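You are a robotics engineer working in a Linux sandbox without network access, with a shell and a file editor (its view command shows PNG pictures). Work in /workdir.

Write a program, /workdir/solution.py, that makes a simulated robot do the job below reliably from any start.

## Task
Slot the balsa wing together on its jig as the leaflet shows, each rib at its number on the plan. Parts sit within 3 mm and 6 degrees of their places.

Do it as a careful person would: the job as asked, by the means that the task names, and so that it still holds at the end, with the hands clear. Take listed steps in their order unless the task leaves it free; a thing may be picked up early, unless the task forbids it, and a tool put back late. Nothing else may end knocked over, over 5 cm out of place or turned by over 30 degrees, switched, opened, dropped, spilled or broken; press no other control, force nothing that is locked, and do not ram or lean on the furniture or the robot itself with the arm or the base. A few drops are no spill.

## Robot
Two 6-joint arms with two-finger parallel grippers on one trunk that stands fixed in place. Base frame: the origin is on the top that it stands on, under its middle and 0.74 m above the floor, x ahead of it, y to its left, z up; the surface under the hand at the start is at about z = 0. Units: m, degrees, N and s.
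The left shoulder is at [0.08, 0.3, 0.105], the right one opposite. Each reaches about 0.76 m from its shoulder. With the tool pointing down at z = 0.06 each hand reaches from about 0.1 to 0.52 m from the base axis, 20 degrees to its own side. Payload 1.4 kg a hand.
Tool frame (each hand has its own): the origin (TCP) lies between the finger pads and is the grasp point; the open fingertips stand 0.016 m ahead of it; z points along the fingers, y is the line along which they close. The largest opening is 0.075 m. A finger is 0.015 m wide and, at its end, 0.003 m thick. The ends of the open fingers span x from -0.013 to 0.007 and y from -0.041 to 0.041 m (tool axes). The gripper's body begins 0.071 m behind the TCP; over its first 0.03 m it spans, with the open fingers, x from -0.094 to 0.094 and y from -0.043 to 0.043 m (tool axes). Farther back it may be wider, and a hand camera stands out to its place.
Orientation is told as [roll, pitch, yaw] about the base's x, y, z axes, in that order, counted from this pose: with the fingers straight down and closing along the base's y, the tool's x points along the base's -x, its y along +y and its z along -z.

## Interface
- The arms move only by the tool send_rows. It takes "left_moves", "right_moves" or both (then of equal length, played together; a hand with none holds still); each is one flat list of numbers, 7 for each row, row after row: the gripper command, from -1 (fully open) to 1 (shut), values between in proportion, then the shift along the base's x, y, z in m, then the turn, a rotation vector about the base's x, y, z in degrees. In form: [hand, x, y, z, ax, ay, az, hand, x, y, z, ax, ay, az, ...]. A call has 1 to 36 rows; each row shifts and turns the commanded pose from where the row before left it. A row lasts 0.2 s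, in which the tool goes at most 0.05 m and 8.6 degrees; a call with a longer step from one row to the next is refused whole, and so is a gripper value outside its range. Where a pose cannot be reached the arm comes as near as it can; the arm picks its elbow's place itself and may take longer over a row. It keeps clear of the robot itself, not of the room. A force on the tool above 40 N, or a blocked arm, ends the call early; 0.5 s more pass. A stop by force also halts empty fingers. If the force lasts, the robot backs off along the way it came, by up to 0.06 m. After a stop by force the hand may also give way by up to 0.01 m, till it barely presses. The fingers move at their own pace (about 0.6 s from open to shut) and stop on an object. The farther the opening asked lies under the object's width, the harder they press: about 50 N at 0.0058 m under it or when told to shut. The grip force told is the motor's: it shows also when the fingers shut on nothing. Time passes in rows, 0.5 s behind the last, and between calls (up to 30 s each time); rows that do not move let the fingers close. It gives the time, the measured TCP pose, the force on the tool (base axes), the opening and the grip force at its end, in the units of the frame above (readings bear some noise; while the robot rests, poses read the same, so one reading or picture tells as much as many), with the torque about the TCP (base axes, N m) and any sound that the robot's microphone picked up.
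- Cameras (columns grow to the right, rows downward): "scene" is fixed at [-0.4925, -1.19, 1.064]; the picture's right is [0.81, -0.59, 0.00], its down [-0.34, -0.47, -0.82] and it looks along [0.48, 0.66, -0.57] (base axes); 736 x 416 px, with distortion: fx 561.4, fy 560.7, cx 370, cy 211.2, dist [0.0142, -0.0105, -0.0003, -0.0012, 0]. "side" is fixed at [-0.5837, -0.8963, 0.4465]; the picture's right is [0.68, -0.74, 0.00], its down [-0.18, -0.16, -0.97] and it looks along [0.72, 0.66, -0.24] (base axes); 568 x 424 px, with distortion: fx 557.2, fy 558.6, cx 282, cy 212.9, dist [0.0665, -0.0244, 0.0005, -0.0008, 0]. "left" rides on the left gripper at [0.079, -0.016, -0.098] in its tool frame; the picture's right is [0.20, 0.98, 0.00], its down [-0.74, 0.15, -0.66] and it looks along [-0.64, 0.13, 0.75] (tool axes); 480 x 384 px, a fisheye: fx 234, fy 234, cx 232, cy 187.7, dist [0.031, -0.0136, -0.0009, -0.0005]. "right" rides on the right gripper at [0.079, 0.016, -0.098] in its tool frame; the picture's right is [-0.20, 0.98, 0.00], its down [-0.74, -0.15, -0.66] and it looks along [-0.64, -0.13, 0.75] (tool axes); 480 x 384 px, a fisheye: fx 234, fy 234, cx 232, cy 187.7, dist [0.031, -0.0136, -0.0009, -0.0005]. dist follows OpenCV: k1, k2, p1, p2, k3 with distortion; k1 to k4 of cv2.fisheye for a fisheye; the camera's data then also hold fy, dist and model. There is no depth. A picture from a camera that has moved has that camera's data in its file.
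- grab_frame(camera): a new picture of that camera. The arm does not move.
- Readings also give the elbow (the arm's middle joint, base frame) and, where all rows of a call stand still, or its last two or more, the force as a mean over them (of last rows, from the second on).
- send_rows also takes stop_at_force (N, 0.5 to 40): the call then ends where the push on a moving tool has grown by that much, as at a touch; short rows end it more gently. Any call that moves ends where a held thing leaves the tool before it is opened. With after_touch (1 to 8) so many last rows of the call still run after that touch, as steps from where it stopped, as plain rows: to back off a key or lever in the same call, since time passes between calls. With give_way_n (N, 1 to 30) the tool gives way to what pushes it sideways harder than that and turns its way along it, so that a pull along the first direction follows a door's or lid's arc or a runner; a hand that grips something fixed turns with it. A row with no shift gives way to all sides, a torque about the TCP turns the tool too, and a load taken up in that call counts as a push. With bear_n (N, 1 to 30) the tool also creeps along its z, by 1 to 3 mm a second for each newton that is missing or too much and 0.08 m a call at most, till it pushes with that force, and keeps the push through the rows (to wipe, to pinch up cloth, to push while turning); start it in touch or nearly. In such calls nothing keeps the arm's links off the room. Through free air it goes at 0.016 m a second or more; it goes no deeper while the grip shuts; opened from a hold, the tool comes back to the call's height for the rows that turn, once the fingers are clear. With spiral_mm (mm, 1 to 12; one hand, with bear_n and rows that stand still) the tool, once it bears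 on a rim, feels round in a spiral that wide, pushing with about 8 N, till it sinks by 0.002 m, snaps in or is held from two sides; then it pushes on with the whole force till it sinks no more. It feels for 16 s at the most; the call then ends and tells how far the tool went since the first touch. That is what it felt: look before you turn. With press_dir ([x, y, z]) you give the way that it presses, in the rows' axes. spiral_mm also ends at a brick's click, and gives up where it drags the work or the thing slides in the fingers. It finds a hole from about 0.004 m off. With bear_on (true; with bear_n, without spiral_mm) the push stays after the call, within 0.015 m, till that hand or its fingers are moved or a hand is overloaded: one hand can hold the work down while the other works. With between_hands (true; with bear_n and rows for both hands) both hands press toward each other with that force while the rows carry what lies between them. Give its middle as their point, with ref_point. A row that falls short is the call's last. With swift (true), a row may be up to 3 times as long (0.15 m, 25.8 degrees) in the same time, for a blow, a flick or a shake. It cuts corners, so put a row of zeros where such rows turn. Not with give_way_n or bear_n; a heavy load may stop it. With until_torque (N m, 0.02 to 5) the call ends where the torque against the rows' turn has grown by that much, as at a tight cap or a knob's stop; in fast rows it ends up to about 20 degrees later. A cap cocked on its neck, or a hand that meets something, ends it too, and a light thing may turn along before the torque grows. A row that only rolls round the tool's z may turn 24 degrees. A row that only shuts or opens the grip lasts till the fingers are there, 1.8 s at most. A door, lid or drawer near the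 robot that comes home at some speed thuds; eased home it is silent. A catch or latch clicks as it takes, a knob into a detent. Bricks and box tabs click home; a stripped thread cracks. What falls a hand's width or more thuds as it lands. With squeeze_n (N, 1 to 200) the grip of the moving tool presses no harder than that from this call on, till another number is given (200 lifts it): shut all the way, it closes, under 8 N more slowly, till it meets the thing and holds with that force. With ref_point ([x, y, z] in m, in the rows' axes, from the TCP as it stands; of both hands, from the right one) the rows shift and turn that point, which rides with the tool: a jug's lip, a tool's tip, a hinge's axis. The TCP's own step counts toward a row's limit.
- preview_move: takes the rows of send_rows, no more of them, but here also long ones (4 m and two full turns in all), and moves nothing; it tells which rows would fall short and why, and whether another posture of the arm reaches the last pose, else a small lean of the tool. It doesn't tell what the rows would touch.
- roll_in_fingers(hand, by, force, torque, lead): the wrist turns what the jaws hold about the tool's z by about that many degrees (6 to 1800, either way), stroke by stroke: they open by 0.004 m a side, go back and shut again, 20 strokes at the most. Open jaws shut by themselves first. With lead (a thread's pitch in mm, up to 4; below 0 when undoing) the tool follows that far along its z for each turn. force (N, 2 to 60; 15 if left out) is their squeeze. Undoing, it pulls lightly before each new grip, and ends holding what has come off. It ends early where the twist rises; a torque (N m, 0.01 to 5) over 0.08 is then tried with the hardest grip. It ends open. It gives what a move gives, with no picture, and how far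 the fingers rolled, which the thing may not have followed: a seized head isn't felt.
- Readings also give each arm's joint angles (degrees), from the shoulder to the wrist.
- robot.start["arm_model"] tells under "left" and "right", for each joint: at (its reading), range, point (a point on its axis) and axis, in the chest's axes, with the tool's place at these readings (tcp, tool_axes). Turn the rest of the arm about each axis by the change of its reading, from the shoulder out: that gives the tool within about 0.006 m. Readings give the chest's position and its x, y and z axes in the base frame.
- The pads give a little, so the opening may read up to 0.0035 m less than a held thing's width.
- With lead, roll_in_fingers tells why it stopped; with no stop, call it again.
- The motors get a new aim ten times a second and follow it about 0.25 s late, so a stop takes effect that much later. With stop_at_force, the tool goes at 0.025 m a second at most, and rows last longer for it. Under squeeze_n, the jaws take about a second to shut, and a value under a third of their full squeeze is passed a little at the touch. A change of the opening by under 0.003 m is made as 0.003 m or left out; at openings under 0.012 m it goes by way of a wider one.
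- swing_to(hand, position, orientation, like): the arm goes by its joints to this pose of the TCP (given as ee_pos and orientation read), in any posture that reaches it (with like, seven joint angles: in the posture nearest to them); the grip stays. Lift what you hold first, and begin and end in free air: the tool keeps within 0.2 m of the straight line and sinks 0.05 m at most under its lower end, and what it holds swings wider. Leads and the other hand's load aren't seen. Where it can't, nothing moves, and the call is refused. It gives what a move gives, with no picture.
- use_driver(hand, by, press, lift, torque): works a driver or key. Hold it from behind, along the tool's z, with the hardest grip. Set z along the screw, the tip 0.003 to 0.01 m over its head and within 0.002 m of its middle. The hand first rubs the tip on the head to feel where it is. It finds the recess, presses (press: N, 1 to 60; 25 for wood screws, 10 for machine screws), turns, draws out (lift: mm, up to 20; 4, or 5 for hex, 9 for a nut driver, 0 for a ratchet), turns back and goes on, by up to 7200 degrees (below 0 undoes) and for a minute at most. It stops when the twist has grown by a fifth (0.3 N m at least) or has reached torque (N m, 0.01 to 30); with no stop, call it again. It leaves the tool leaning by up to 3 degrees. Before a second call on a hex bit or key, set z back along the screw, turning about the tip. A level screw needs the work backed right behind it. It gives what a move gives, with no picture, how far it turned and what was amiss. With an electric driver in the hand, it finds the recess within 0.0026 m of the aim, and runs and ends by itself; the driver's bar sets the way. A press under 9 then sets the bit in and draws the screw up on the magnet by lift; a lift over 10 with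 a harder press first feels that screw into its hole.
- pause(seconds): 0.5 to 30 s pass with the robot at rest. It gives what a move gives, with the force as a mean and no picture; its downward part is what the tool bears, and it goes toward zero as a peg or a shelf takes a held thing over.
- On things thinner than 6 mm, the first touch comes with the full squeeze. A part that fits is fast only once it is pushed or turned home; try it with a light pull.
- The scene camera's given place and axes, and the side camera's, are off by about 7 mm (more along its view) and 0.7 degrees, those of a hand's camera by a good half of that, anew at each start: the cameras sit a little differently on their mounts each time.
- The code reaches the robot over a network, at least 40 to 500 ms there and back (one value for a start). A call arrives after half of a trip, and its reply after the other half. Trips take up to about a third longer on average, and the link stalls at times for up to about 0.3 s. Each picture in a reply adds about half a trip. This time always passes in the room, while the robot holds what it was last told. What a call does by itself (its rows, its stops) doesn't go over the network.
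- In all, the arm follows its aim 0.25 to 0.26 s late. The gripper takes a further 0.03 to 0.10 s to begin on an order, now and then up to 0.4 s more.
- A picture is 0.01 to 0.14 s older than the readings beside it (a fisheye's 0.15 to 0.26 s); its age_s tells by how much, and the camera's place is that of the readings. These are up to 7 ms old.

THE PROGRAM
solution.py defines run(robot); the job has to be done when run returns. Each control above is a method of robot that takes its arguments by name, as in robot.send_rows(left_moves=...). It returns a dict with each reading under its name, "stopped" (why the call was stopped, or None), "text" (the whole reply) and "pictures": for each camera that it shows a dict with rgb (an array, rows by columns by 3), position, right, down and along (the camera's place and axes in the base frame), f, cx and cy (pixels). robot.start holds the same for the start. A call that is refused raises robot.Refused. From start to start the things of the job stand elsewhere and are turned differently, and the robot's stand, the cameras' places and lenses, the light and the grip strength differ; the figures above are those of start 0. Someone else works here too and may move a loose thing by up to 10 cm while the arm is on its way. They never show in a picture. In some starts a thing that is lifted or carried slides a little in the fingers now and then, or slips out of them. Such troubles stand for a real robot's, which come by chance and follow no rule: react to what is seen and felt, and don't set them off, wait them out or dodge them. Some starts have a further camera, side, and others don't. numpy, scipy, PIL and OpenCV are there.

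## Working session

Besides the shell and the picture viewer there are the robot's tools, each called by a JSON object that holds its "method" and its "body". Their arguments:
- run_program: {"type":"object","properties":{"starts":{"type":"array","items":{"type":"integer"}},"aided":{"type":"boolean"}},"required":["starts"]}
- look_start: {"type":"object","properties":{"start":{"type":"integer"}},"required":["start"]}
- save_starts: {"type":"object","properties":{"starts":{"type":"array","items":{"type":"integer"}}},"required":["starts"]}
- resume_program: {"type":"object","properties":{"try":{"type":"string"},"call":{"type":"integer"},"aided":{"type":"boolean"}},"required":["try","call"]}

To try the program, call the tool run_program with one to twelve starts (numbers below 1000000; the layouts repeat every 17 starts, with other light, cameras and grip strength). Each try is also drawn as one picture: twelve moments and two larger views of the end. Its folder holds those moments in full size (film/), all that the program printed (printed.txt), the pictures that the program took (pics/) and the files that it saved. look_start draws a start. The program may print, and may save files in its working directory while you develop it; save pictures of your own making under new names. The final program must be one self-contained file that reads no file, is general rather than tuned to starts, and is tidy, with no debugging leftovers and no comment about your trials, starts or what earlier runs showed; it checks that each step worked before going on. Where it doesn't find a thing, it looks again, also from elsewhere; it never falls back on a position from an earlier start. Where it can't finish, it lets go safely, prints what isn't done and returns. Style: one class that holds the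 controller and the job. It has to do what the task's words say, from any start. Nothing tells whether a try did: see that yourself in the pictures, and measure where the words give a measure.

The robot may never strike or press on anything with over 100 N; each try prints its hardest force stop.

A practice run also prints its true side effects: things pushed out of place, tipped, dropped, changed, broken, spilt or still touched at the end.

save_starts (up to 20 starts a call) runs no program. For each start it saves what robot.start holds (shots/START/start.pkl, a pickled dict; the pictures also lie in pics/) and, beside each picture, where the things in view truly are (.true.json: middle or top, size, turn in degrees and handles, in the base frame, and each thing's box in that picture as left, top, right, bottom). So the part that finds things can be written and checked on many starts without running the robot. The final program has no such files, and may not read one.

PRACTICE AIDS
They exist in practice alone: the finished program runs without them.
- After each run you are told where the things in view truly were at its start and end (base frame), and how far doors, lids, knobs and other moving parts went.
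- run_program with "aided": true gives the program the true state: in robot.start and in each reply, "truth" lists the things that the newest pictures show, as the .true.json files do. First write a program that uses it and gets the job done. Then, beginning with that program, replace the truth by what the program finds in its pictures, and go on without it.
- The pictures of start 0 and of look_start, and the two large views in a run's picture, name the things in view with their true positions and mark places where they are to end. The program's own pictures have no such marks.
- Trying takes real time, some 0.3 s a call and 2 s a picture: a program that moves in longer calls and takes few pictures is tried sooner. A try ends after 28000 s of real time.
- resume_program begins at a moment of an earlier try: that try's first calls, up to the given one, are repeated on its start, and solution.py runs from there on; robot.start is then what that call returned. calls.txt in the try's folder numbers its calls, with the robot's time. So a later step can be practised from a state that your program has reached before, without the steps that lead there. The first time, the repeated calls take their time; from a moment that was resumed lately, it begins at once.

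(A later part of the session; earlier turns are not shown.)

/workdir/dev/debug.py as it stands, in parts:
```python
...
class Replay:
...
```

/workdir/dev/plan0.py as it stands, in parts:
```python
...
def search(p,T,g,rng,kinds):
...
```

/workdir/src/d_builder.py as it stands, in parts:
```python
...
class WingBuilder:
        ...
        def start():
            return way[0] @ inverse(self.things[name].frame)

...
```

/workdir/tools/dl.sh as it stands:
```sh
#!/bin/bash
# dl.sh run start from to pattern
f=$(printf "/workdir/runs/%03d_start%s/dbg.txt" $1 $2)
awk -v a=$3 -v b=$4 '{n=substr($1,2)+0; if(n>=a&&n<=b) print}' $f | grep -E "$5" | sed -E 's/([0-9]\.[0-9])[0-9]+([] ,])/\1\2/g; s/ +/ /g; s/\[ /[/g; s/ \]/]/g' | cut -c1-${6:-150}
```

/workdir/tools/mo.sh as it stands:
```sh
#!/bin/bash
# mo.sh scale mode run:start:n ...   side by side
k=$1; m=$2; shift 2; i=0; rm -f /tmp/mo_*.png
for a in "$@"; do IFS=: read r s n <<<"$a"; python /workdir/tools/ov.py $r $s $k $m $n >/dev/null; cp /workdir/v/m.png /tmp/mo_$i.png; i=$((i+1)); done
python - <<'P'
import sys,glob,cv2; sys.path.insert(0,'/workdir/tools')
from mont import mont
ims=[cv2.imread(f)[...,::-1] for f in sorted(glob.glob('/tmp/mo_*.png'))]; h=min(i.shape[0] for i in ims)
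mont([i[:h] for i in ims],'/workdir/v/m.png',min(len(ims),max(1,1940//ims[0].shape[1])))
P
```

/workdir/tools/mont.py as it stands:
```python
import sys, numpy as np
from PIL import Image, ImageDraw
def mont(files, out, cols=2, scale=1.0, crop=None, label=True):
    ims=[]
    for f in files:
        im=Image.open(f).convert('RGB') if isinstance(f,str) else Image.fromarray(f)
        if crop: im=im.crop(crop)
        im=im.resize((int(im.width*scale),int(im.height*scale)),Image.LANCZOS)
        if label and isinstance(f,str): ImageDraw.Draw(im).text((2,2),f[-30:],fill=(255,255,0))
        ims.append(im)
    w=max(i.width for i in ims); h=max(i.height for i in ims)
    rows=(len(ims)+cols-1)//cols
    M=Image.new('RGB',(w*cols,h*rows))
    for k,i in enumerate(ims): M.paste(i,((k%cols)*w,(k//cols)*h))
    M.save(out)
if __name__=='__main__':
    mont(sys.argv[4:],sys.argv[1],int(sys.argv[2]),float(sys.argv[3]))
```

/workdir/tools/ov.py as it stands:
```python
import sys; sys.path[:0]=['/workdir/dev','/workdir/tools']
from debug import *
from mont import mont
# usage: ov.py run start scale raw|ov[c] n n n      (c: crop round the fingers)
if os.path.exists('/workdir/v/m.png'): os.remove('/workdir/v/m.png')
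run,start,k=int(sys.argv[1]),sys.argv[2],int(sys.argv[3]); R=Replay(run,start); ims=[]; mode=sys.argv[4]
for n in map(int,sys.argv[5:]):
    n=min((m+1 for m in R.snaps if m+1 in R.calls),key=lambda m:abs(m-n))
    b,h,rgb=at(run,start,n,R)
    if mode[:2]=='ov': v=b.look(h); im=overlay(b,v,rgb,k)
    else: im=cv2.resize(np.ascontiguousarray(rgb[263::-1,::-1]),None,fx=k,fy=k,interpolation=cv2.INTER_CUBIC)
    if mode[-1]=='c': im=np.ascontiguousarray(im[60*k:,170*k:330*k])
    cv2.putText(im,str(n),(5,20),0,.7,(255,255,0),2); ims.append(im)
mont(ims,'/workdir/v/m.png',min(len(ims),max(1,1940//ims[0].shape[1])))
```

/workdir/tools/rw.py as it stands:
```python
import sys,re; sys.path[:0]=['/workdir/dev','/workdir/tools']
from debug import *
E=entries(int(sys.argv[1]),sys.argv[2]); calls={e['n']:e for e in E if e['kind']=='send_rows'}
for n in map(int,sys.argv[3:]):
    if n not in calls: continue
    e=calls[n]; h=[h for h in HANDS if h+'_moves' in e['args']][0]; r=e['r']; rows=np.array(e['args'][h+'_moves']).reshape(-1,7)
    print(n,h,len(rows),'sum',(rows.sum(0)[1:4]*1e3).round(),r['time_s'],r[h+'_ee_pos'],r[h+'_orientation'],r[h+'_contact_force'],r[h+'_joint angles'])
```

```bash
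cd /workdir && tools/dl.sh 15 23 639 760 "down|lowered|shows|state|cand|TROU" 170 | head -50; tools/mo.sh 1.6 raw 15:23:625 15:23:636 15:23:660 15:23:664
```

```text
[639] down 4.8 [-1.1 -0.9 5.4 -0.0 0.8 -0.0] lean [1.6 -0.0 0.1] 3.4
[640] down 2.1 [-1.6 -0.6 5.1 0.1 0.9 -0.0] lean [2.3 0. 0.1] 6.6
[641] down 0.3 [-2.2 -0.4 4.5 0.2 1.2 -0.0] lean [2.5 -0.0 0.1] 11.3
[642] down 2.6 [-1.1 -0.9 4.6 -0.1 0.8 -0.6] lean [2.5 0.1 0.4] W 3.6
[643] down 1.4 [-1.0 -0.8 4.4 -0.3 1.0 -0.2] lean [2.5 0.3 0.5] 8.9
[644] down -0.4 [-1.4 -0.9 3.8 -0.0 1.0 -0.0] lean [2.5 0.5 0.5] 12.3
[644] lowered 3.8 probe [-0.3 -0.2 -0.0] part [-1.8 0.3 4.2 -0.0 1.0 -0.3] in hand [-0.1 0.5 0.1 0.1 0.0 -0.1]
[645] down 8.3 [0.1 -0.9 7.8 -0.0 0.4 -0.1] lean [1.0 0.2 0.3] 0.5
[646] shows tip block 0.2 107 1 7193
[647] down 7.6 [-0.2 -0.5 6.9 -0.2 0.4 0.2] lean [1.3 0.2 0.3] -1.8
[648] down 3.7 [-1.3 -0. 4.7 -0.1 0.7 0.2] lean [2.2 0.2 0.3] 4.8
[649] down 1.4 [-1.4 0.1 4.1 0.1 0.9 0.3] lean [2.5 0.1 0.2] 11.2
[650] down -0.7 [-1.7 -0.2 3.5 0.3 1.0 0.3] lean [2.5 0.3 0.1] 12.5
[651] down 1.5 [-1.5 -0.4 3.4 0.0 0.8 -0.0] lean [2.5 0.5 0.2] W 4.6
[652] down 0.1 [-1.6 -0.4 3.1 -0.1 1.0 0.1] lean [2.5 0.7 0.3] 10.3
[653] down -1.7 [-1.6 0.2 2.0 0.0 1.2 0.2] lean [2.5 0.6 0.3] 12.8
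[653] lowered 2.1 probe [0.4 0.2 0.2] part [-2.2 0.9 2.3 0.0 1.2 -0.1] in hand [-0.1 0.5 0.1 0.1 0.0 -0.1]
[654] down 1.6 [-1.6 -0.1 2.6 -0.0 1.0 0.2] lean [2.5 0.7 0.2] 6.1
[660] shows tip block 0.0 132 432 6585
[660] shows tip block 0.0 132 432 6584
[660] shows tip block 0.1 132 432 6583
[660] TROUBLE the tip block isn't where it was
[682] cand tip block -94.7 [257. -93. 19.] -2 0.1 195 375 5993
[682] cand tip block -115.4 [248. -96. 14.] -1 0.1 202 460 7384
[682] cand tip block -115.5 [248. -96. 14.] -1 0.1 200 469 7390
[682] cand tip block -121.3 [312. -94. 14.] 180 0.0 198 426 7263
[682] cand tip block -120.9 [312. -94. 14.] 180 0.0 200 424 7280
[682] cand tip block -115.8 [248. -96. 14.] -1 0.1 201 470 7380
[682] cand tip block -115.9 [248. -96. 14.] -1 0.1 201 466 7382
[700] cand tip block -61.7 [259. -99. 20.] 0 0.1 232 190 8283
[700] cand tip block -136.5 [246. -95. 11.] -1 0.0 194 502 7860
[700] cand tip block -76.0 [250. -99. 17.] 1 0.1 235 248 8230
[700] cand tip block -121.0 [316. -92. 10.] -179 0.0 182 416 7431
[700] cand tip block -158.2 [317. -95. 13.] -179 0.0 214 567 7911
[700] cand tip block -111.3 [275. -99. 12.] 10 0.0 181 390 6570
[700] cand tip block -140.5 [318. -94. 13.] -179 0.1 182 565 6709
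[718] cand tip block -24.0 [258. -99. 18.] 2 0.2 187 85 5817
[718] cand tip block -90.8 [248. -98. 17.] 0 0.1 185 329 5997
[718] cand tip block -40.3 [254. -99. 18.] 1 0.1 188 118 5950
[718] cand tip block -197.4 [324. -96. 15.] -177 0.0 174 824 5485
[718] cand tip block -18.2 [323. -95. 16.] -179 0.1 113 11 3597
[718] cand tip block -126.0 [283. -96. 12.] 34 0.0 139 486 4991
[718] cand tip block -52.1 [260. -99. 15.] 2 0.1 156 192 4555
[736] cand tip block -82.3 [256. -93. 20.] -2 0.1 179 312 5423
[736] cand tip block -111.2 [247. -97. 15.] -2 0.0 211 392 7356
[736] cand tip block -111.6 [247. -97. 15.] -2 0.1 208 400 7364
[736] cand tip block -161.0 [313. -96. 16.] 179 0.0 213 603 7572
[736] cand tip block -171.9 [317. -95. 15.] -179 0.0 211 672 7497
[736] cand tip block -168.5 [281. -98. 17.] 28 0.0 202 638 7171
[736] cand tip block -74.0 [339. -497. -2.] -53 0.0 52 315 1238Traceback (most recent call last):
  File "/workdir/tools/ov.py", line 6, in <module>
    run,start,k=int(sys.argv[1]),sys.argv[2],int(sys.argv[3]); R=Replay(run,start); ims=[]; mode=sys.argv[4]
                                             ~~~^^^^^^^^^^^^^
ValueError: invalid literal for int() with base 10: '1.6'
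cp: cannot stat '/workdir/v/m.png': No such file or directory
Traceback (most recent call last):
  File "/workdir/tools/ov.py", line 6, in <module>
    run,start,k=int(sys.argv[1]),sys.argv[2],int(sys.argv[3]); R=Replay(run,start); ims=[]; mode=sys.argv[4]
                                             ~~~^^^^^^^^^^^^^
ValueError: invalid literal for int() with base 10: '1.6'
cp: cannot stat '/workdir/v/m.png': No such file or directory
Traceback (most recent call last):
  File "/workdir/tools/ov.py", line 6, in <module>
    run,start,k=int(sys.argv[1]),sys.argv[2],int(sys.argv[3]); R=Replay(run,start); ims=[]; mode=sys.argv[4]
                                             ~~~^^^^^^^^^^^^^
ValueError: invalid literal for int() with base 10: '1.6'
cp: cannot stat '/workdir/v/m.png': No such file or directory
Traceback (most recent call last):
  File "/workdir/tools/ov.py", line 6, in <module>
    run,start,k=int(sys.argv[1]),sys.argv[2],int(sys.argv[3]); R=Replay(run,start); ims=[]; mode=sys.argv[4]
                                             ~~~^^^^^^^^^^^^^
ValueError: invalid literal for int() with base 10: '1.6'
cp: cannot stat '/workdir/v/m.png': No such file or directory
Traceback (most recent call last):
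  File "<stdin>", line 3, in <module>
ValueError: min() iterable argument is empty
```

View /workdir/v/m.png

```text
The path /workdir/v/m.png does not exist. Please provide a valid path.
```

```bash
cd /workdir && cat tools/mo.sh; cat tools/ov.py; tools/mo.sh 2 ovc 15:23:625 15:23:636 15:23:646 15:23:660
```

```text
#!/bin/bash
# mo.sh scale mode run:start:n ...   side by side
k=$1; m=$2; shift 2; i=0; rm -f /tmp/mo_*.png
for a in "$@"; do IFS=: read r s n <<<"$a"; python /workdir/tools/ov.py $r $s $k $m $n >/dev/null; cp /workdir/v/m.png /tmp/mo_$i.png; i=$((i+1)); done
python - <<'P'
import sys,glob,cv2; sys.path.insert(0,'/workdir/tools')
from mont import mont
ims=[cv2.imread(f)[...,::-1] for f in sorted(glob.glob('/tmp/mo_*.png'))]; h=min(i.shape[0] for i in ims)
mont([i[:h] for i in ims],'/workdir/v/m.png',min(len(ims),max(1,1940//ims[0].shape[1])))
P
import sys; sys.path[:0]=['/workdir/dev','/workdir/tools']
from debug import *
from mont import mont
# usage: ov.py run start scale raw|ov[c] n n n      (c: crop round the fingers)
if os.path.exists('/workdir/v/m.png'): os.remove('/workdir/v/m.png')
run,start,k=int(sys.argv[1]),sys.argv[2],int(sys.argv[3]); R=Replay(run,start); ims=[]; mode=sys.argv[4]
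for n in map(int,sys.argv[5:]):
    n=min((m+1 for m in R.snaps if m+1 in R.calls),key=lambda m:abs(m-n))
    b,h,rgb=at(run,start,n,R)
    if mode[:2]=='ov': v=b.look(h); im=overlay(b,v,rgb,k)
    else: im=cv2.resize(np.ascontiguousarray(rgb[263::-1,::-1]),None,fx=k,fy=k,interpolation=cv2.INTER_CUBIC)
    if mode[-1]=='c': im=np.ascontiguousarray(im[60*k:,170*k:330*k])
    cv2.putText(im,str(n),(5,20),0,.7,(255,255,0),2); ims.append(im)
mont(ims,'/workdir/v/m.png',min(len(ims),max(1,1940//ims[0].shape[1])))
```

View /workdir/v/m.png

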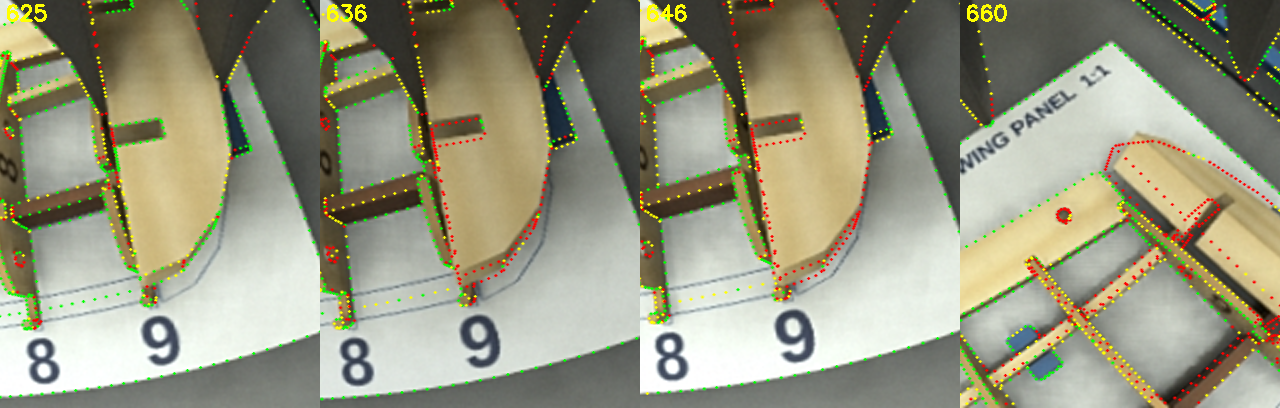

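```bash
cd /workdir && cat > tools/tb.py <<'E'
import sys,re,glob
pat=sys.argv[1]
for run in sys.argv[2:]:
  for d in sorted(glob.glob(f'/workdir/runs/{int(run):03d}_start*')):
    on=False; out=[]
    try: L=open(d+'/dbg.txt').read().splitlines()
    except Exception: continue
    for l in L:
        if '] plan' in l:
            on=pat in l and l.rstrip().endswith('None')
            if on: out.append('|'+re.search(r'(left|right) grip (\d+)',l).expand(r'\1\2').replace('right','R').replace('left','L'))
        if not on: continue
        m=re.search(r'down (\S+) \[(.*?)\] lean \[(.*?)\] (W?) (\S+)',l)
        if m:
            s=[float(x) for x in m[2].split()]
            if s[2]<11: out.append(f"{m[4]}{s[2]:.1f}({s[0]:+.1f},{s[1]:+.1f}){float(m[5]):.0f}")
        if 'lowered' in l: out.append('/')
    if out: print(d[14:],' '.join(out)[:420])
E
python tools/tb.py tip 12 13 14 15
```

```text
012_start0 |R9 /
012_start3 |R9 /
014_start1 |R12 9.9(+0.1,-0.8)-0 6.9(-0.6,-0.2)-1 3.9(-0.7,-0.2)0 0.7(-0.3,+0.0)0 -0.6(+0.2,+0.8)5 -0.7(-0.0,+0.8)5 / 0.1(-0.4,+0.4)3
014_start10 |R9 10.3(-0.1,-1.0)-0 7.7(-0.4,-1.1)5 5.7(+0.2,+0.0)3 3.9(+0.7,+0.2)6 1.5(+0.2,+0.3)1 0.6(+0.0,+0.4)8 / 0.8(+0.0,+0.7)4 |R12 |R12 |R12 |R12 |R12 |R12 |R12 |R12 7.7(-0.9,-0.8)-2 4.5(+0.4,-0.1)-0 2.0(+0.4,+0.1)-1 -0.2(-0.1,+0.7)4 -0.3(-0.7,+1.5)6 / 0.1(+0.3,+0.8)1 |R12 |R12
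014_start11 |R15 10.7(-0.2,-1.0)-1 8.3(-0.4,-1.4)1 6.9(-1.1,-0.6)7 6.2(-1.4,-0.3)5 6.1(-1.2,-0.5)5 5.4(-1.6,-0.2)10 W5.6(-1.4,-1.7)3 5.5(-1.4,-1.4)6 5.1(-1.6,-1.0)10 / 8.9(+1.6,-0.0)-0 8.2(+0.4,-0.6)-1 4.7(+1.2,-1.4)2 1.1(-0.1,-0.6)1 0.4(+0.1,-0.1)8 / 0.9(+0.1,-0.2)0
014_start12 |R12 10.3(-0.2,+0.0)-1 7.9(-0.8,-1.2)3 7.0(-1.7,-0.3)7 6.3(-1.3,-0.2)8 6.1(-1.4,-0.1)10 W5.0(+1.2,+0.7)-1 3.0(+0.3,+0.5)0 1.0(+0.0,+0.6)-0 -0.5(+0.5,+0.2)3 -0.9(+0.0,+0.6)6 / -0.1(+0.5,+0.4)-0
014_start13 |R18 10.8(-1.3,-1.6)1 7.5(-0.6,-0.5)0 5.1(+0.7,-0.1)-0 1.4(-0.3,+0.2)-2 0.8(-1.4,+0.9)2 / 1.4(-0.7,+0.8)2
014_start16 |L48 7.9(-0.6,-0.1)-0 5.6(+0.3,-0.6)0 3.1(+0.4,-0.3)1 2.7(+0.7,-0.2)0 2.1(+0.7,+0.3)1 2.1(+0.7,+0.2)6 W3.0(+0.5,-0.3)0 2.7(-0.3,-0.6)2 2.6(+0.6,+0.3)2 2.5(+0.6,-0.0)6 / 3.7(-0.6,-0.4)-0
014_start2 |L48
014_start4 |R9 10.7(+0.7,-0.3)-1 7.7(-0.8,-0.6)-0 6.2(-0.4,-0.3)5 5.6(-0.6,+0.1)9 2.8(-0.3,+0.6)5 -0.1(-0.3,+0.9)0 -0.8(-0.5,+0.6)11 / -0.3(+0.1,+0.4)3 |R12 |R12 |R12 |R12 |R12 |R12 |R12 |R12 |R12 |R12
014_start5 |R9 9.8(-0.2,-0.8)0 8.0(+0.4,-0.2)3 4.8(+1.0,-0.0)1 1.3(+0.8,-0.2)-0 0.4(-0.5,+0.6)8 / 0.5(+0.1,+0.1)2
014_start7 |R9 10.7(-0.8,-1.2)0 7.2(+1.1,-1.5)0 3.1(+0.1,+0.5)0 -0.1(-0.7,+1.2)3 -1.1(-0.2,+1.1)9 / -0.8(+0.4,+0.9)5
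015_start17 |R4 9.8(-1.2,-1.7)-0 8.0(-1.5,-0.2)2 7.7(-1.5,-0.2)6 6.7(-1.2,-0.2)9 W6.2(+1.0,+0.8)-1 5.3(-0.2,-0.5)1 3.2(+1.0,+0.2)-1 1.3(+0.1,+0.5)-1 0.3(+0.0,-0.5)7 0.0(-0.1,+0.8)6 / 0.6(+0.1,+0.3)-2
015_start19 |R4 8.7(-0.9,-1.3)-1 5.2(-0.3,-0.4)0 2.0(-0.1,+1.1)-1 -0.2(+0.5,+0.3)1 -0.5(-0.8,+1.1)5 / 0.4(+0.9,+0.8)0
015_start20 |R3 8.3(-0.2,-1.2)1 6.2(+0.5,-0.1)4 2.3(+0.5,+0.1)-1 0.3(-0.0,+0.6)4 -0.4(-0.3,+0.7)12 / 0.1(-0.0,+1.0)4
015_start21 |R3 9.4(+0.4,-0.1)2 6.5(-0.1,+0.0)1 4.6(+0.2,+0.3)4 1.6(+0.1,-0.2)-1 0.1(-0.3,+0.6)6 -0.1(-0.7,+0.9)9 / 0.8(-0.3,+0.6)1
015_start22 |R3 10.2(-0.4,-1.0)-1 7.4(-0.8,+0.2)5 6.4(+0.1,+0.4)11 1.8(-1.1,+0.2)1 0.0(-0.8,+0.6)6 -0.2(-0.8,+0.2)11 / 0.1(-0.4,-0.4)5
015_start23 |R4 10.7(-0.7,-1.8)1 8.1(-0.4,-1.1)5 6.6(-0.7,-0.2)7 5.7(-0.7,-0.4)13 W5.6(-1.4,-1.2)4 5.4(-1.4,-0.9)8 4.8(-1.5,-0.7)12 / 9.2(+1.3,+0.4)0 8.1(-1.8,-0.4)-0 8.1(-0.2,-0.8)0 5.4(-1.2,-1.0)3 5.1(-1.7,-0.6)7 4.6(-2.2,-0.5)11 W4.7(-1.1,-1.0)4 4.4(-1.0,-0.8)9 3.8(-1.4,-0.9)12 / 7.8(+0.1,-1.0)0 7.0(-0.2,-0.5)-2 4.7(-1.4,-0.0)5 4.1(-1.4,+0.1)11 3.5(-1.7,-0.3)12 W3.4(-1.5,-0.4)5 3.1(-1.6,-0.4)10 2.1(-1.7,+0.3)13 / 2.7(-1.7,-0.
015_start27 |R2 |R4 9.5(+0.1,-1.4)1 6.5(+0.3,-0.6)1 3.2(-0.8,-0.3)-1 0.2(-0.5,+0.6)-0 -0.7(-0.5,+0.9)5 -0.8(-0.2,+0.6)5 / 0.3(+1.1,+1.1)0
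015_start31 |R4 8.1(-0.4,-1.6)0 6.2(-0.2,-0.9)4 6.1(-0.2,-0.9)8 5.0(-0.7,-0.5)11 W3.1(+0.8,+0.8)-0 1.1(-0.7,+1.2)1 0.2(-0.2,+0.5)4 0.1(-0.3,+0.4)5 / 0.7(+0.5,+0.1)-0 |R5
015_start32 |R2 9.0(+0.2,-1.9)-0 6.7(+0.3,-0.3)4 4.7(+1.5,+0.1)2 2.4(+1.6,+0.9)0 1.6(+0.8,+0.8)12 1.1(+0.9,+0.3)16 / 2.0(+0.8,+1.1)4
```

```bash
cd /workdir && tools/dl.sh 15 19 570 690 "plan|held|lowered|shows|state|TROU|gap" 190 | head -48; echo; tools/dl.sh 15 31 640 690 "plan|held|lowered|shows|state|TROU|gap" 190 | head -24
```

```text
[575] lowered -0.2 probe [0. 0. 0.] part [-0.1 0.2 -0.2 0.2 -0.0 -0.0] in hand [0.3 -0.0 -0.4 -0.1 -0.1 0.0]
[582] shows rib 9 0.4 105 0 1691
[582] state rib 9 [0.6 0.4 -0.4 -0.3 -0.3 -0.1] 1.1 0.7 truth (array([0.5, 0.5, 0.]), -90.0, 0, [0.0, 0.0])
[582] state rib 9 [0.6 0.4 -0.4 -0.3 -0.3 -0.1] 1.1 0.7 truth (array([0.5, 0.5, 0.]), -90.0, 0, [0.0, 0.0])
[582] state tip block [338.1 -132.4 -14.4 -1.4 -2.4 -103.4] 463.9 389.3 truth (array([304.7, -154.9 , -12.]), 171.0, 0, [0.0, 0.0])
[582] plan tip block right grip 6 cant 9 3.4 direct inf (array([252.5, -170.5, 13.3]), -62)
[587] shows tip block 0.0 101 4354 5033
[587] shows tip block 0.0 101 4358 5048
[587] shows tip block 0.0 100 4360 5051
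[587] TROUBLE the tip block isn't where it was
[611] state tip block [354.9 -182.4 -14.2 -0.2 -0.5 -103.0] 508.4 355.2 truth (array([321.7, -203.9 , -12.]), 168.0, 0, [0.0, 0.0])
[611] plan tip block right grip 4 cant 18 4.0 direct inf (array([174.1, -28.7, 0.]), 88)
[615] shows tip block 0.6 108 0 5008
[618] shows tip block 0.0 122 1062 7546
[618] shows tip block 0.6 115 0 7171
[621] shows tip block 0.5 128 0 7878
[622] gap 31.9
[627] shows tip block 0.2 108 1 7059
[627] shows tip block 0.2 108 1 7060
[627] shows tip block 0.2 108 1 7060
[627] TROUBLE the tip block isn't where it was
[633] shows tip block 0.1 108 1 7057
[633] shows tip block 0.1 108 1 7057
[633] shows tip block 0.1 108 1 7057
[633] TROUBLE the tip block isn't where it was
[637] TROUBLE the tip block isn't where it was
[657] shows tip block 0.6 127 0 4724
[657] state tip block [-92.2 32.6 -11.6 -0.0 0.3 89.3] 202.0 240.0 truth (array([-115.2, 58.1 , -12.]), -1.0, 0, [0.0, 0.0])
[657] plan tip block right grip 4 cant 0 0.0 direct 0.0 None
[661] shows tip block 0.6 136 0 4991
[664] shows tip block 0.6 166 0 7706
[665] gap 30.4
[669] shows tip block 0.6 107 0 6982
[669] held [-0.2 0.5 0.2 -0.4 0.0 -0.2]
[672] shows tip block 0.6 109 0 6973
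[675] shows tip block 0.6 106 0 6963
[682] lowered -0.4 probe [0. 0. 0.] part [-0.9 1.1 -0.6 0.6 0.2 -0.0] in hand [-0.0 0.4 0.0 -0.5 -0.1 -0.2]
[689] shows tip block 0.6 100 0 5082
[689] state tip block [0.5 -0.3 -0.3 -0.0 0.3 0.1] 1.1 1.2 truth (array([0.7, 0.1 , 0.]), -90.0, 0, [0.0, 0.0])
[689] state tip block [0.5 -0.3 -0.3 -0.0 0.3 0.1] 1.1 1.2 truth (array([0.7, 0.1 , 0.]), -90.0, 0, [0.0, 0.0])
[689] state dowel [146.0 295.8 -3.2 -0.0 0.0 90.0] 501.7 315.1 truth (array([143.2, 293.5 , -3.3]), 0.0, 0, [0.0, 0.0])
[689] plan dowel left grip 4 cant 0 0.2 direct 0.2 None

[644] lowered 0.1 probe [0. 0. 0.] part [-0.5 0.6 0.1 0.5 0.5 -0.2] in hand [0.3 0.6 -0.1 0.1 -0.2 -0.5]
[651] shows tip block 0.4 117 0 4944
[651] state tip block [0.9 0.9 4.4 16.3 -6.4 -0.4] 18.7 18.3 truth (array([-0.2, -1.9 , 7.]), -90.0, 17, [0.0, 0.0])
[651] plan tip block right grip 5 cant 0 2.9 direct 2.9 None
[655] shows tip block 0.6 132 0 5657
[658] shows tip block 0.1 146 606 7015
[658] shows tip block 0.1 146 612 7017
[658] shows tip block 0.1 147 614 7017
[658] TROUBLE the tip block isn't where it was
[684] shows tip block 0.6 111 0 4579
[684] state tip block [0.5 -0.5 0.2 -0.0 0.4 0.4] 1.1 0.8 truth (array([0.7, 0.1 , 0.]), -90.0, 0, [0.0, 0.0])
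[684] state tip block [0.5 -0.5 0.2 -0.0 0.4 0.4] 1.1 0.8 truth (array([0.7, 0.1 , 0.]), -90.0, 0, [0.0, 0.0])
[684] state dowel [145.9 295.9 -3.1 -0.2 0.2 90.0] 501.8 391.4 truth (array([143.2, 293.5 , -3.3]), 0.0, 0, [0.0, 0.0])
[684] plan dowel left grip 4 cant 0 0.0 direct 0.0 None
[689] shows dowel 0.5 89 0 2502
```

```bash
cd /workdir && tools/dl.sh 15 33 605 640 "plan|held|steer|shows|state|TROU|gap" 190 | head -24; echo; tools/dl.sh 15 23 48 105 "plan|steer|TROU|gap" 190; python tools/rw.py 15 23 58 59 74 75 90 91; python tools/rw.py 15 32 450 452 453; python tools/rw.py 15 33 395 397 398
```

```text
[606] shows rib 9 0.5 61 0 719
[606] held [-0.1 0.0 -0. 0.0 0.3 0.1]
[609] shows rib 9 0.5 60 0 712
[609] steer [-0.0 -1.2 -1.3 -0.5 0.2 -0.1] aim [-0.0 -0.0 -0. 0.2 -0.0 0.1] trim [1.2 2.5 1. 0.2 -0.3 0.0]
[612] shows rib 9 0.5 60 0 712
[612] steer [0.0 0.6 0.7 -0.0 -0.1 -0.0] aim [0.0 -0.0 -0.0 0.0 0.0 -0.0] trim [1.1 1.9 0.8 0.3 -0.3 0.1]
[626] shows rib 9 0.4 87 0 1574
[626] state rib 9 [0.4 0.8 -0.6 -0.5 0.0 0.1] 1.4 0.8 truth (array([0.5, 1.5, 0.]), -90.0, 0, [0.0, 0.0])
[626] state rib 9 [0.4 0.8 -0.6 -0.5 0.0 0.1] 1.4 0.8 truth (array([0.5, 1.5, 0.]), -90.0, 0, [0.0, 0.0])
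[626] state tip block [156.8 55.2 -12.3 0.1 -0.7 -89.6] 212.8 189.4 truth (array([130.7, 31.1 , -12.]), -178.0, 0, [0.0, 0.0])
[626] plan tip block right grip 12 cant 0 5.7 direct 25.6 (array([284.9, -179.5, 13.4]), -55)
[630] shows tip block 0.5 120 0 5414
[630] steer [-0.2 -0.3 -2.1 -0.2 -0.1 0.1] aim [-0.7 -0.3 -0.0 0.2 -0.1 1.1] trim [0.8 2.2 1.3 0.4 -0.0 0.0]
[633] shows tip block 0.0 118 97 7784
[633] shows tip block 0.0 118 98 7793
[633] shows tip block 0.0 119 78 7823
[633] TROUBLE the tip block isn't where it was

[49] plan main spar right grip 30 cant 0 1.0 direct 1.0 None
[54] steer [-1.1 0.4 0.5 -0.1 0.1 0.2] aim [0.2 0.2 0.0 -0.1 0.5 0.0] trim [0.4 -0.0 -0.4 0.1 -0.0 -0.0]
[57] steer [-2.3 -1.0 3.9 -0.1 0.4 0.1] aim [-0.0 0.0 0.1 -0.0 -0.1 0.0] trim [2.7 0.4 -2.8 0.3 -0.4 -0.1]
[59] TROUBLE the right hand has come down on something
[63] plan main spar right grip 30 cant 0 1.0 direct 1.0 None
[67] steer [0.3 0.1 0.4 0.1 -0.0 0.2] aim [0.0 0.0 -0. -0.1 0.1 0.0] trim [2.5 0.2 -3.3 0.1 -0.3 -0.3]
[70] steer [-1.3 -1.6 3.7 -0.3 0.2 0.0] aim [-0.1 0.1 0.2 0.0 -0.1 0.0] trim [3.4 1.8 -5.9 0.4 -0.6 -0.3]
[73] steer [-1.3 -1.7 3.6 -0.0 0.1 0.0] aim [-0.0 -0.0 0.0 -0.0 -0.1 0.0] trim [4.4 2.8 -7.6 0.5 -0.7 -0.4]
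[75] TROUBLE the right hand has come down on something
[79] plan main spar right grip 30 cant 0 1.1 direct 1.1 None
[83] steer [0.0 0.9 1.0 0.0 -0.1 0.0] aim [0.2 0.1 0. -0.1 0.3 0.] trim [4.3 2.0 -8.8 0.4 -0.5 -0.4]
[86] steer [-2.0 -1.1 3.5 -0.1 0.2 0.1] aim [0.0 -0.1 -0.0 0.0 -0.2 0.0] trim [5.6 3.1 -11.1 0.6 -0.8 -0.5]
[89] steer [-2.1 -1.0 3.6 -0.1 0.3 0.1] aim [-0.0 0.0 0.0 -0.0 -0.1 0.0] trim [6.9 3.7 -13. 0.7 -1.0 -0.6]
[91] TROUBLE the right hand has come down on something
[95] plan main spar right grip 30 cant 0 1.1 direct 1.1 None
[99] steer [-0.9 -0.3 -2.1 -0.1 0.1 0.0] aim [0.1 0.2 0. -0.1 0.3 -0.0] trim [8.1 4.1 -12.0 0.9 -1.1 -0.6]
[102] steer [0.6 1.1 1.0 0.0 -0.1 0.1] aim [-0.0 -0.0 0.1 0.6 -0.1 -0.0] trim [7.3 3.7 -12.7 0.8 -1.0 -0.6]
[105] steer [0.4 -0.4 -0.7 -0.0 -0.0 -0.1] aim [0.0 0.0 -0.0 0.1 -0.0 -0.0] trim [7.2 3.7 -12.3 0.8 -1.0 -0.5]
58 right 1 sum [ 2.  1. -3.] 166.0 [0.331, 0.0056, 0.0355] [-0.3, -9.8, -56.2] [0.8, -0.8, 12.9] [46.4, 32.3, 0.0, 82.2, 67.9, 99.5, 102.8]
59 right 12 sum [ 0. -0.  0.] 169.0 [0.3313, 0.0052, 0.0354] [0.0, -9.7, -56.3] [1.0, 1.3, 13.3] [46.3, 32.0, 0.0, 82.7, 67.4, 99.5, 102.7]
74 right 1 sum [ 1.  1. -2.] 192.1 [0.3314, 0.0057, 0.0353] [0.0, -10.1, -56.1] [-2.1, -2.6, 13.9] [46.4, 32.2, 0.0, 82.4, 67.6, 99.8, 102.8]
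75 right 12 sum [ 0. -0.  0.] 195.1 [0.331, 0.006, 0.0355] [-0.1, -10.2, -56.1] [0.7, 0.9, 16.2] [46.6, 32.3, 0.0, 82.3, 67.8, 99.9, 102.8]
90 right 1 sum [ 1.  1. -2.] 218.3 [0.3317, 0.0059, 0.0355] [-0.2, -10.3, -56.2] [-0.2, -0.1, 11.2] [46.5, 32.4, 0.0, 82.1, 67.9, 100.0, 102.9]
91 right 12 sum [-0.  0.  0.] 221.3 [0.3316, 0.0059, 0.0354] [0.0, -10.4, -56.1] [0.3, 0.3, 14.0] [46.6, 32.3, 0.0, 82.3, 67.7, 100.1, 102.9]
450 right 12 sum [ 0. -0.  0.] 880.4 [0.255, -0.2093, 0.0328] [-0.2, 0.5, -87.5] [-0.2, -0.2, 0.2] [12.9, -11.5, 0.0, 136.4, 55.1, 89.5, 100.4]
452 right 6 sum [0. 0. 0.] 882.4 [0.2548, -0.2084, 0.0349] [-0.1, 1.0, -87.2] [-1.3, -0.6, 0.0] [12.8, -11.7, 0.0, 136.2, 55.5, 89.0, 100.0]
453 right 3 sum [0. 0. 0.] 883.8 [0.2546, -0.2072, 0.0347] [0.0, 0.9, -86.8] [-0.7, -0.4, -0.2] [13.2, -11.7, 0.0, 136.2, 55.4, 89.1, 100.0]
395 right 12 sum [-0.  0.  0.] 940.4 [0.3546, -0.2141, 0.0284] [-3.2, -9.2, -92.0] [-1.2, -0.6, -1.0] [12.8, 13.5, 0.0, 110.9, 61.1, 98.1, 105.4]
397 right 6 sum [0. 0. 0.] 942.9 [0.3556, -0.2141, 0.0288] [-2.7, -9.2, -92.2] [0.3, 0.4, 0.4] [12.8, 13.3, 0.0, 110.9, 60.8, 98.2, 105.5]
398 right 3 sum [0. 0. 0.] 944.7 [0.3557, -0.2141, 0.0288] [-2.7, -9.2, -92.2] [1.8, -0.3, 0.3] [12.8, 13.3, 0.0, 110.9, 60.8, 98.2, 105.6]
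```

```bash
cd /workdir && tools/mo.sh 2 ovc 15:19:621 15:19:627 15:23:57 15:23:105 15:33:630 15:33:633 15:31:655 15:31:658 15:32:451 15:33:396; cp v/m.png v/m1.png; tools/mo.sh 2 raw 15:31:651 15:33:630; python - <<'E'
import cv2,numpy as np
a,b=cv2.imread('/workdir/v/m1.png'),cv2.imread('/workdir/v/m.png'); w=min(a.shape[1],b.shape[1]); cv2.imwrite('/workdir/v/m.png',np.vstack([a[:,:w],b[:,:w]]))
E
```

```text
(no output)
```

View /workdir/v/m.png

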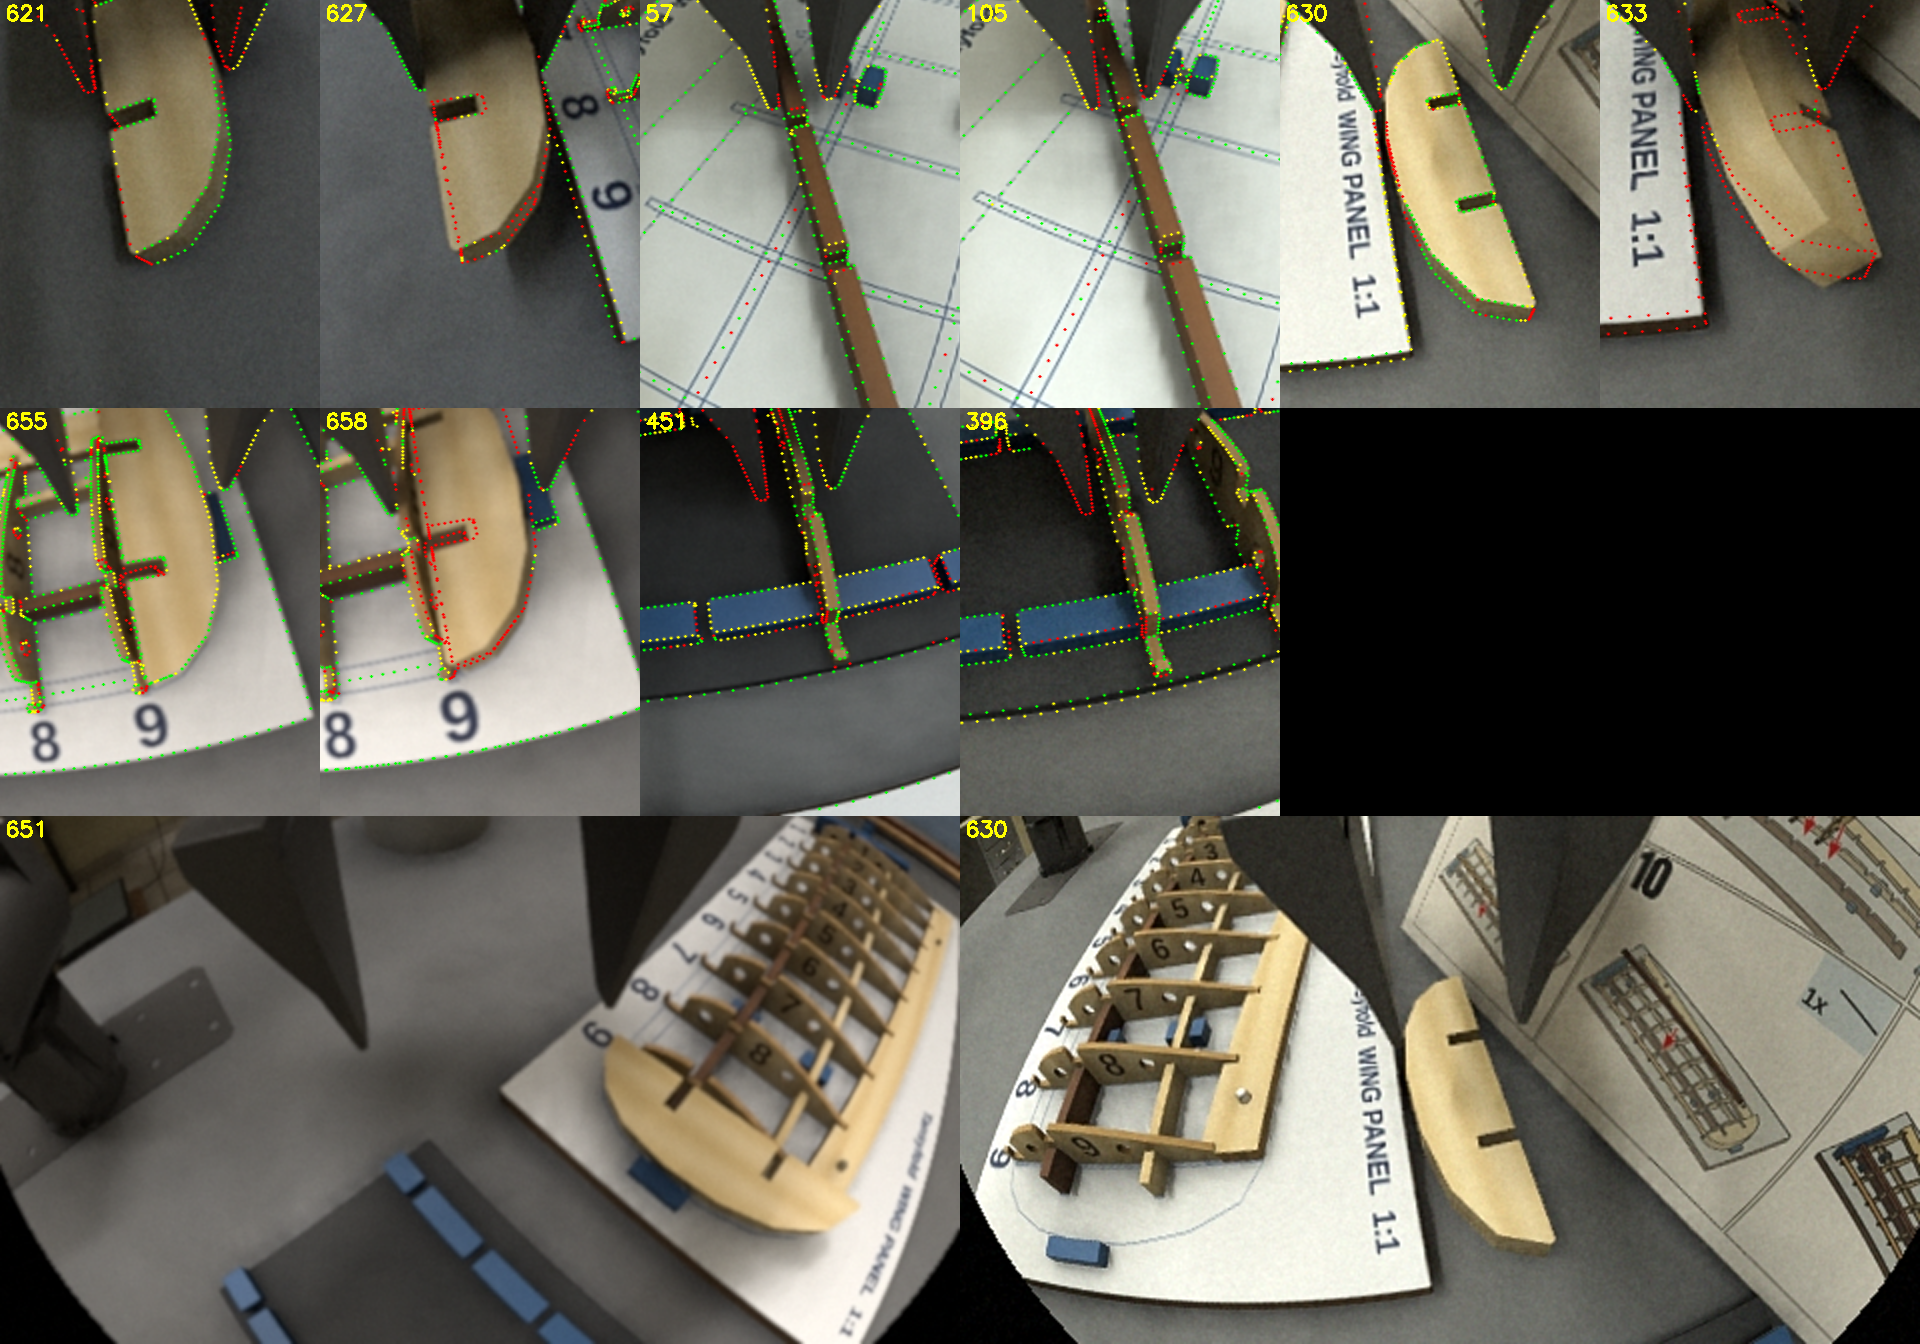

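```bash
cd /workdir && tools/dl.sh 15 27 536 585 "plan|held|steer|state tip|TROU|gap" 190 | head; python tools/rw.py 15 27 551 552 553 554 555; python - <<'E'
import sys; sys.path[:0]=['dev']
from debug import *
R=Replay(15,'23')
for n in (59,75): print(R.calls[n]['r']['text'][:330].replace('\n',' | '))
R=Replay(15,'27')
for n in range(550,556):
    e=R.calls[n]
    if e['kind']=='send_rows': print(n,e['r']['right_finger_gap'],e['r']['right_finger_force'],[ (t['centre'],t['yaw'],t['tilt']) for t in e['r'].get('truth') or [] if 'tip' in t['name']], e['r']['text'][:60].replace('\n','|'), [l for l in e['r']['text'].split('\n') if 'sound' in l or 'heard' in l])
R=Replay(15,'32')
print(R.calls[452]['r']['text'][:700].replace('\n',' | '))
E
```

```text
[540] state tip block [302.2 -111.5 -11.6 -0.1 -0.0 1.2] 322.7 331.4 truth (array([302.7, -110.9 , -12.]), -89.0, 0, [0.0, 0.0])
[540] plan tip block right grip 2 cant 0 2.7 direct 2.7 None
[544] steer [-2.2 1.4 -4.9 0.1 0.7 0.2] aim [0.6 -0.1 0. -0.1 0.0 -0.0] trim [-0.5 -0.3 -2.9 0.1 -0.3 0.5]
[547] steer [-1.8 1.2 -2.4 0.1 0.6 0.2] aim [-1.2 0.3 -0.1 -0.0 0.1 0.2] trim [-0.0 -0.2 -2.1 -0. -0.6 0.6]
[550] steer [-0.6 -0.0 -0.9 0.1 0.1 0.0] aim [-0.1 0.0 -0.0 0.0 0.1 0.0] trim [0.2 -0.2 -1.4 -0.0 -0.6 0.6]
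[551] gap 30.599999999999998
[554] TROUBLE the right arm stopped: stopped in row 14 (right hand): the held thing left the tool; the commanded pose is now the measured one
[558] TROUBLE the right arm stopped: stopped in row 14 (right hand): the held thing left the tool; the commanded pose is now the measured one
551 right 6 sum [0. 0. 0.] 1072.3 [0.5893, -0.2983, 0.0279] [-0.1, -22.1, -1.5] [-3.8, 0.1, -1.9] [0.3, 51.8, 0.0, 52.4, 53.8, 90.8, 1.7]
552 right 7 sum [ 0.  2. 21.] 1074.3 [0.593, -0.2969, 0.0523] [-0.2, -23.0, -1.4] [-7.6, -0.4, -1.7] [0.5, 52.2, 0.0, 46.0, 58.8, 91.0, 1.7]
553 right 2 sum [ 1. -1. 33.] 1075.8 [0.592, -0.298, 0.0842] [-0.1, -23.2, -1.5] [-7.3, 0.1, -2.6] [0.3, 53.9, 0.0, 35.7, 67.2, 90.8, 1.7]
554 right 15 sum [-303.  104.    5.] 1079.1 [0.286, -0.1953, 0.0862] [17.9, -20.3, -8.4] [1.9, 0.1, 1.5] [15.3, -19.6, 0.0, 131.9, 42.3, 81.5, 22.4]
555 right 3 sum [0. 0. 0.] 1080.5 [0.2862, -0.1955, 0.0865] [18.0, -20.4, -8.5] [-0.6, 0.1, -0.5] [15.2, -19.7, 0.0, 131.9, 42.2, 81.4, 22.4]
time_s: 169.0 | left_ee_pos: [0.2448, 0.4283, 0.1283] | left_orientation: [-2.0, -1.0, 29.8] | left_contact_force: [-1.6, -0.3, 0.4] | left_mean force: [-0.99, -0.78, -0.2] | left_ft_torque: [0.05, -0.02, -0.05] | left_finger_gap: 0.0749 | left_finger_force: 0.1 | left_joint angles: [-35.2, -1.5, 0.0, 105.2, 75.5, 87.9, -5.4] | left_elbow: [0.071
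time_s: 195.1 | left_ee_pos: [0.2448, 0.4282, 0.1282] | left_orientation: [-2.0, -0.9, 29.8] | left_contact_force: [-0.1, 1.0, -0.1] | left_mean force: [-0.2, -0.17, -0.01] | left_ft_torque: [0.03, -0.05, -0.02] | left_finger_gap: 0.0749 | left_finger_force: 0.1 | left_joint angles: [-35.2, -1.4, 0.0, 105.2, 75.5, 87.9, -5.4] | left_elbow: [0.071
551 0.0306 15.8 [([0.6, -0.299, 0.011], -89.0, 1)] time_s: 1072.3|left_ee_pos: [0.2452, 0.4375, 0.1285]|left_or []
552 0.0306 15.6 [([0.604, -0.299, 0.037], -89.0, 2)] time_s: 1074.3|left_ee_pos: [0.2452, 0.4375, 0.1285]|left_or []
553 0.0306 15.5 [([0.603, -0.299, 0.069], -89.0, 2)] time_s: 1075.8|left_ee_pos: [0.2452, 0.4375, 0.1285]|left_or []
554 0.0216 0.1 [([0.295, -0.203, 0.026], -86.0, 19)] time_s: 1079.1|left_ee_pos: [0.2451, 0.4375, 0.1285]|left_or []
555 0.0356 0.0 [([0.295, -0.203, 0.026], -86.0, 19)] time_s: 1080.5|left_ee_pos: [0.2451, 0.4376, 0.1285]|left_or []
time_s: 882.4 | left_ee_pos: [0.2429, 0.4171, 0.1301] | left_orientation: [-0.6, 1.8, 29.8] | left_contact_force: [1.0, 0.2, 0.5] | left_mean force: [-0.26, 0.04, 0.01] | left_ft_torque: [0.0, -0.04, -0.02] | left_finger_gap: 0.075 | left_finger_force: 0.0 | left_joint angles: [-32.5, -0.8, 0.0, 104.6, 78.0, 89.4, -2.7] | left_elbow: [0.074, 0.3091, 0.3691] | right_ee_pos: [0.2548, -0.2084, 0.0349] | right_orientation: [-0.1, 1.0, -87.2] | right_contact_force: [-1.3, -0.6, 0.0] | right_mean force: [0.58, -0.2, 0.65] | right_ft_torque: [-0.04, 0.05, -0.03] | right_finger_gap: 0.0029 | right_finger_force: 3.3 | right_joint angles: [12.8, -11.7, 0.0, 136.2, 55.5, 89.0, 100.0] | right_elbow: [0.0267, -0.307, 0.364] | right joints al
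```

```bash
cd /workdir && python - <<'E'
import sys; sys.path[:0]=['dev']
from debug import *
R=Replay(15,'23')
print(R.calls[75]['r']['text'][-330:].replace('\n',' | '))
cmd=np.array(R.start['right_ee_pos'])
for n in range(1,110):
    e=R.calls[n]
    if e['kind']=='send_rows' and 'right_moves' in e['args']:
        m=np.array(e['args']['right_moves']).reshape(-1,7); cmd=cmd+m[:,1:4].sum(0)
        if n>50 and n<80: print(n,len(m),(cmd-e['r']['right_ee_pos'])*1e3,e['r']['right_contact_force'])
E
```

```text
02] | right_finger_gap: 0.0133 | right_finger_force: 0.3 | right_joint angles: [46.6, 32.3, 0.0, 82.3, 67.8, 99.9, 102.8] | right_elbow: [0.171, -0.1829, 0.3278] | right joints allow a turn about the tool's z of: [10.0, -230.0] | chest position: [-0.0001, 0.0001, 0.1051] | chest axes: [[1.0, 0.0, 0.0002], [0.0, 1.0, 0.0], [-0.0002, 0.0, 1.0]]
51 18 [ 2.17 -0.78 -0.85] [0.6, 1.2, 1.6]
52 1 [ 2.64 -0.21 -0.23] [1.4, 1.5, 0.7]
53 12 [ 0.54 -0.01 -0.53] [1.9, 2.4, 0.7]
55 4 [ 2.56  1.6  -3.49] [-0.7, 0.9, 6.7]
56 12 [ 3.28  0.57 -3.39] [1.3, 1.1, 7.3]
58 1 [ 4.79  2.12 -5.85] [0.8, -0.8, 12.9]
59 12 [ 4.5   2.51 -5.7 ] [1.0, 1.3, 13.3]
60 3 [ 4.5   2.51 -5.7 ] [1.9, 1.4, 13.3]
61 6 [ 0.61 -1.46  2.34] [0.4, 0.5, -1.5]
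62 2 [-0.48 -1.89  1.58] [-1.2, -0.8, -2.2]
63 12 [ 0.72 -0.31  0.66] [0.8, 0.3, -0.6]
64 4 [-0.13  0.09  0.04] [2.6, 3.0, 0.2]
65 1 [-0.12  0.18  0.09] [2.7, 2.4, 1.0]
66 12 [ 0.58 -0.53  0.01] [0.9, 0.3, -0.4]
68 4 [ 1.8   1.37 -3.39] [1.5, 1.4, 6.3]
69 12 [ 1.64  1.45 -3.16] [2.3, 1.2, 7.9]
71 1 [ 3.06  2.86 -5.34] [0.8, 0.7, 12.5]
72 12 [ 3.16  2.67 -5.3 ] [-1.0, -2.2, 10.2]
74 1 [ 3.85  3.65 -7.27] [-2.1, -2.6, 13.9]
75 12 [ 4.27  3.34 -7.4 ] [0.7, 0.9, 16.2]
76 3 [ 4.27  3.34 -7.4 ] [1.6, -0.3, 15.7]
77 6 [-0.54 -0.48  2.1 ] [-0.4, 1.0, -1.5]
78 2 [-1.02 -1.63 -0.31] [-4.0, -2.9, -0.7]
79 12 [0.7  0.05 1.9 ] [3.6, 3.0, 0.7]
```

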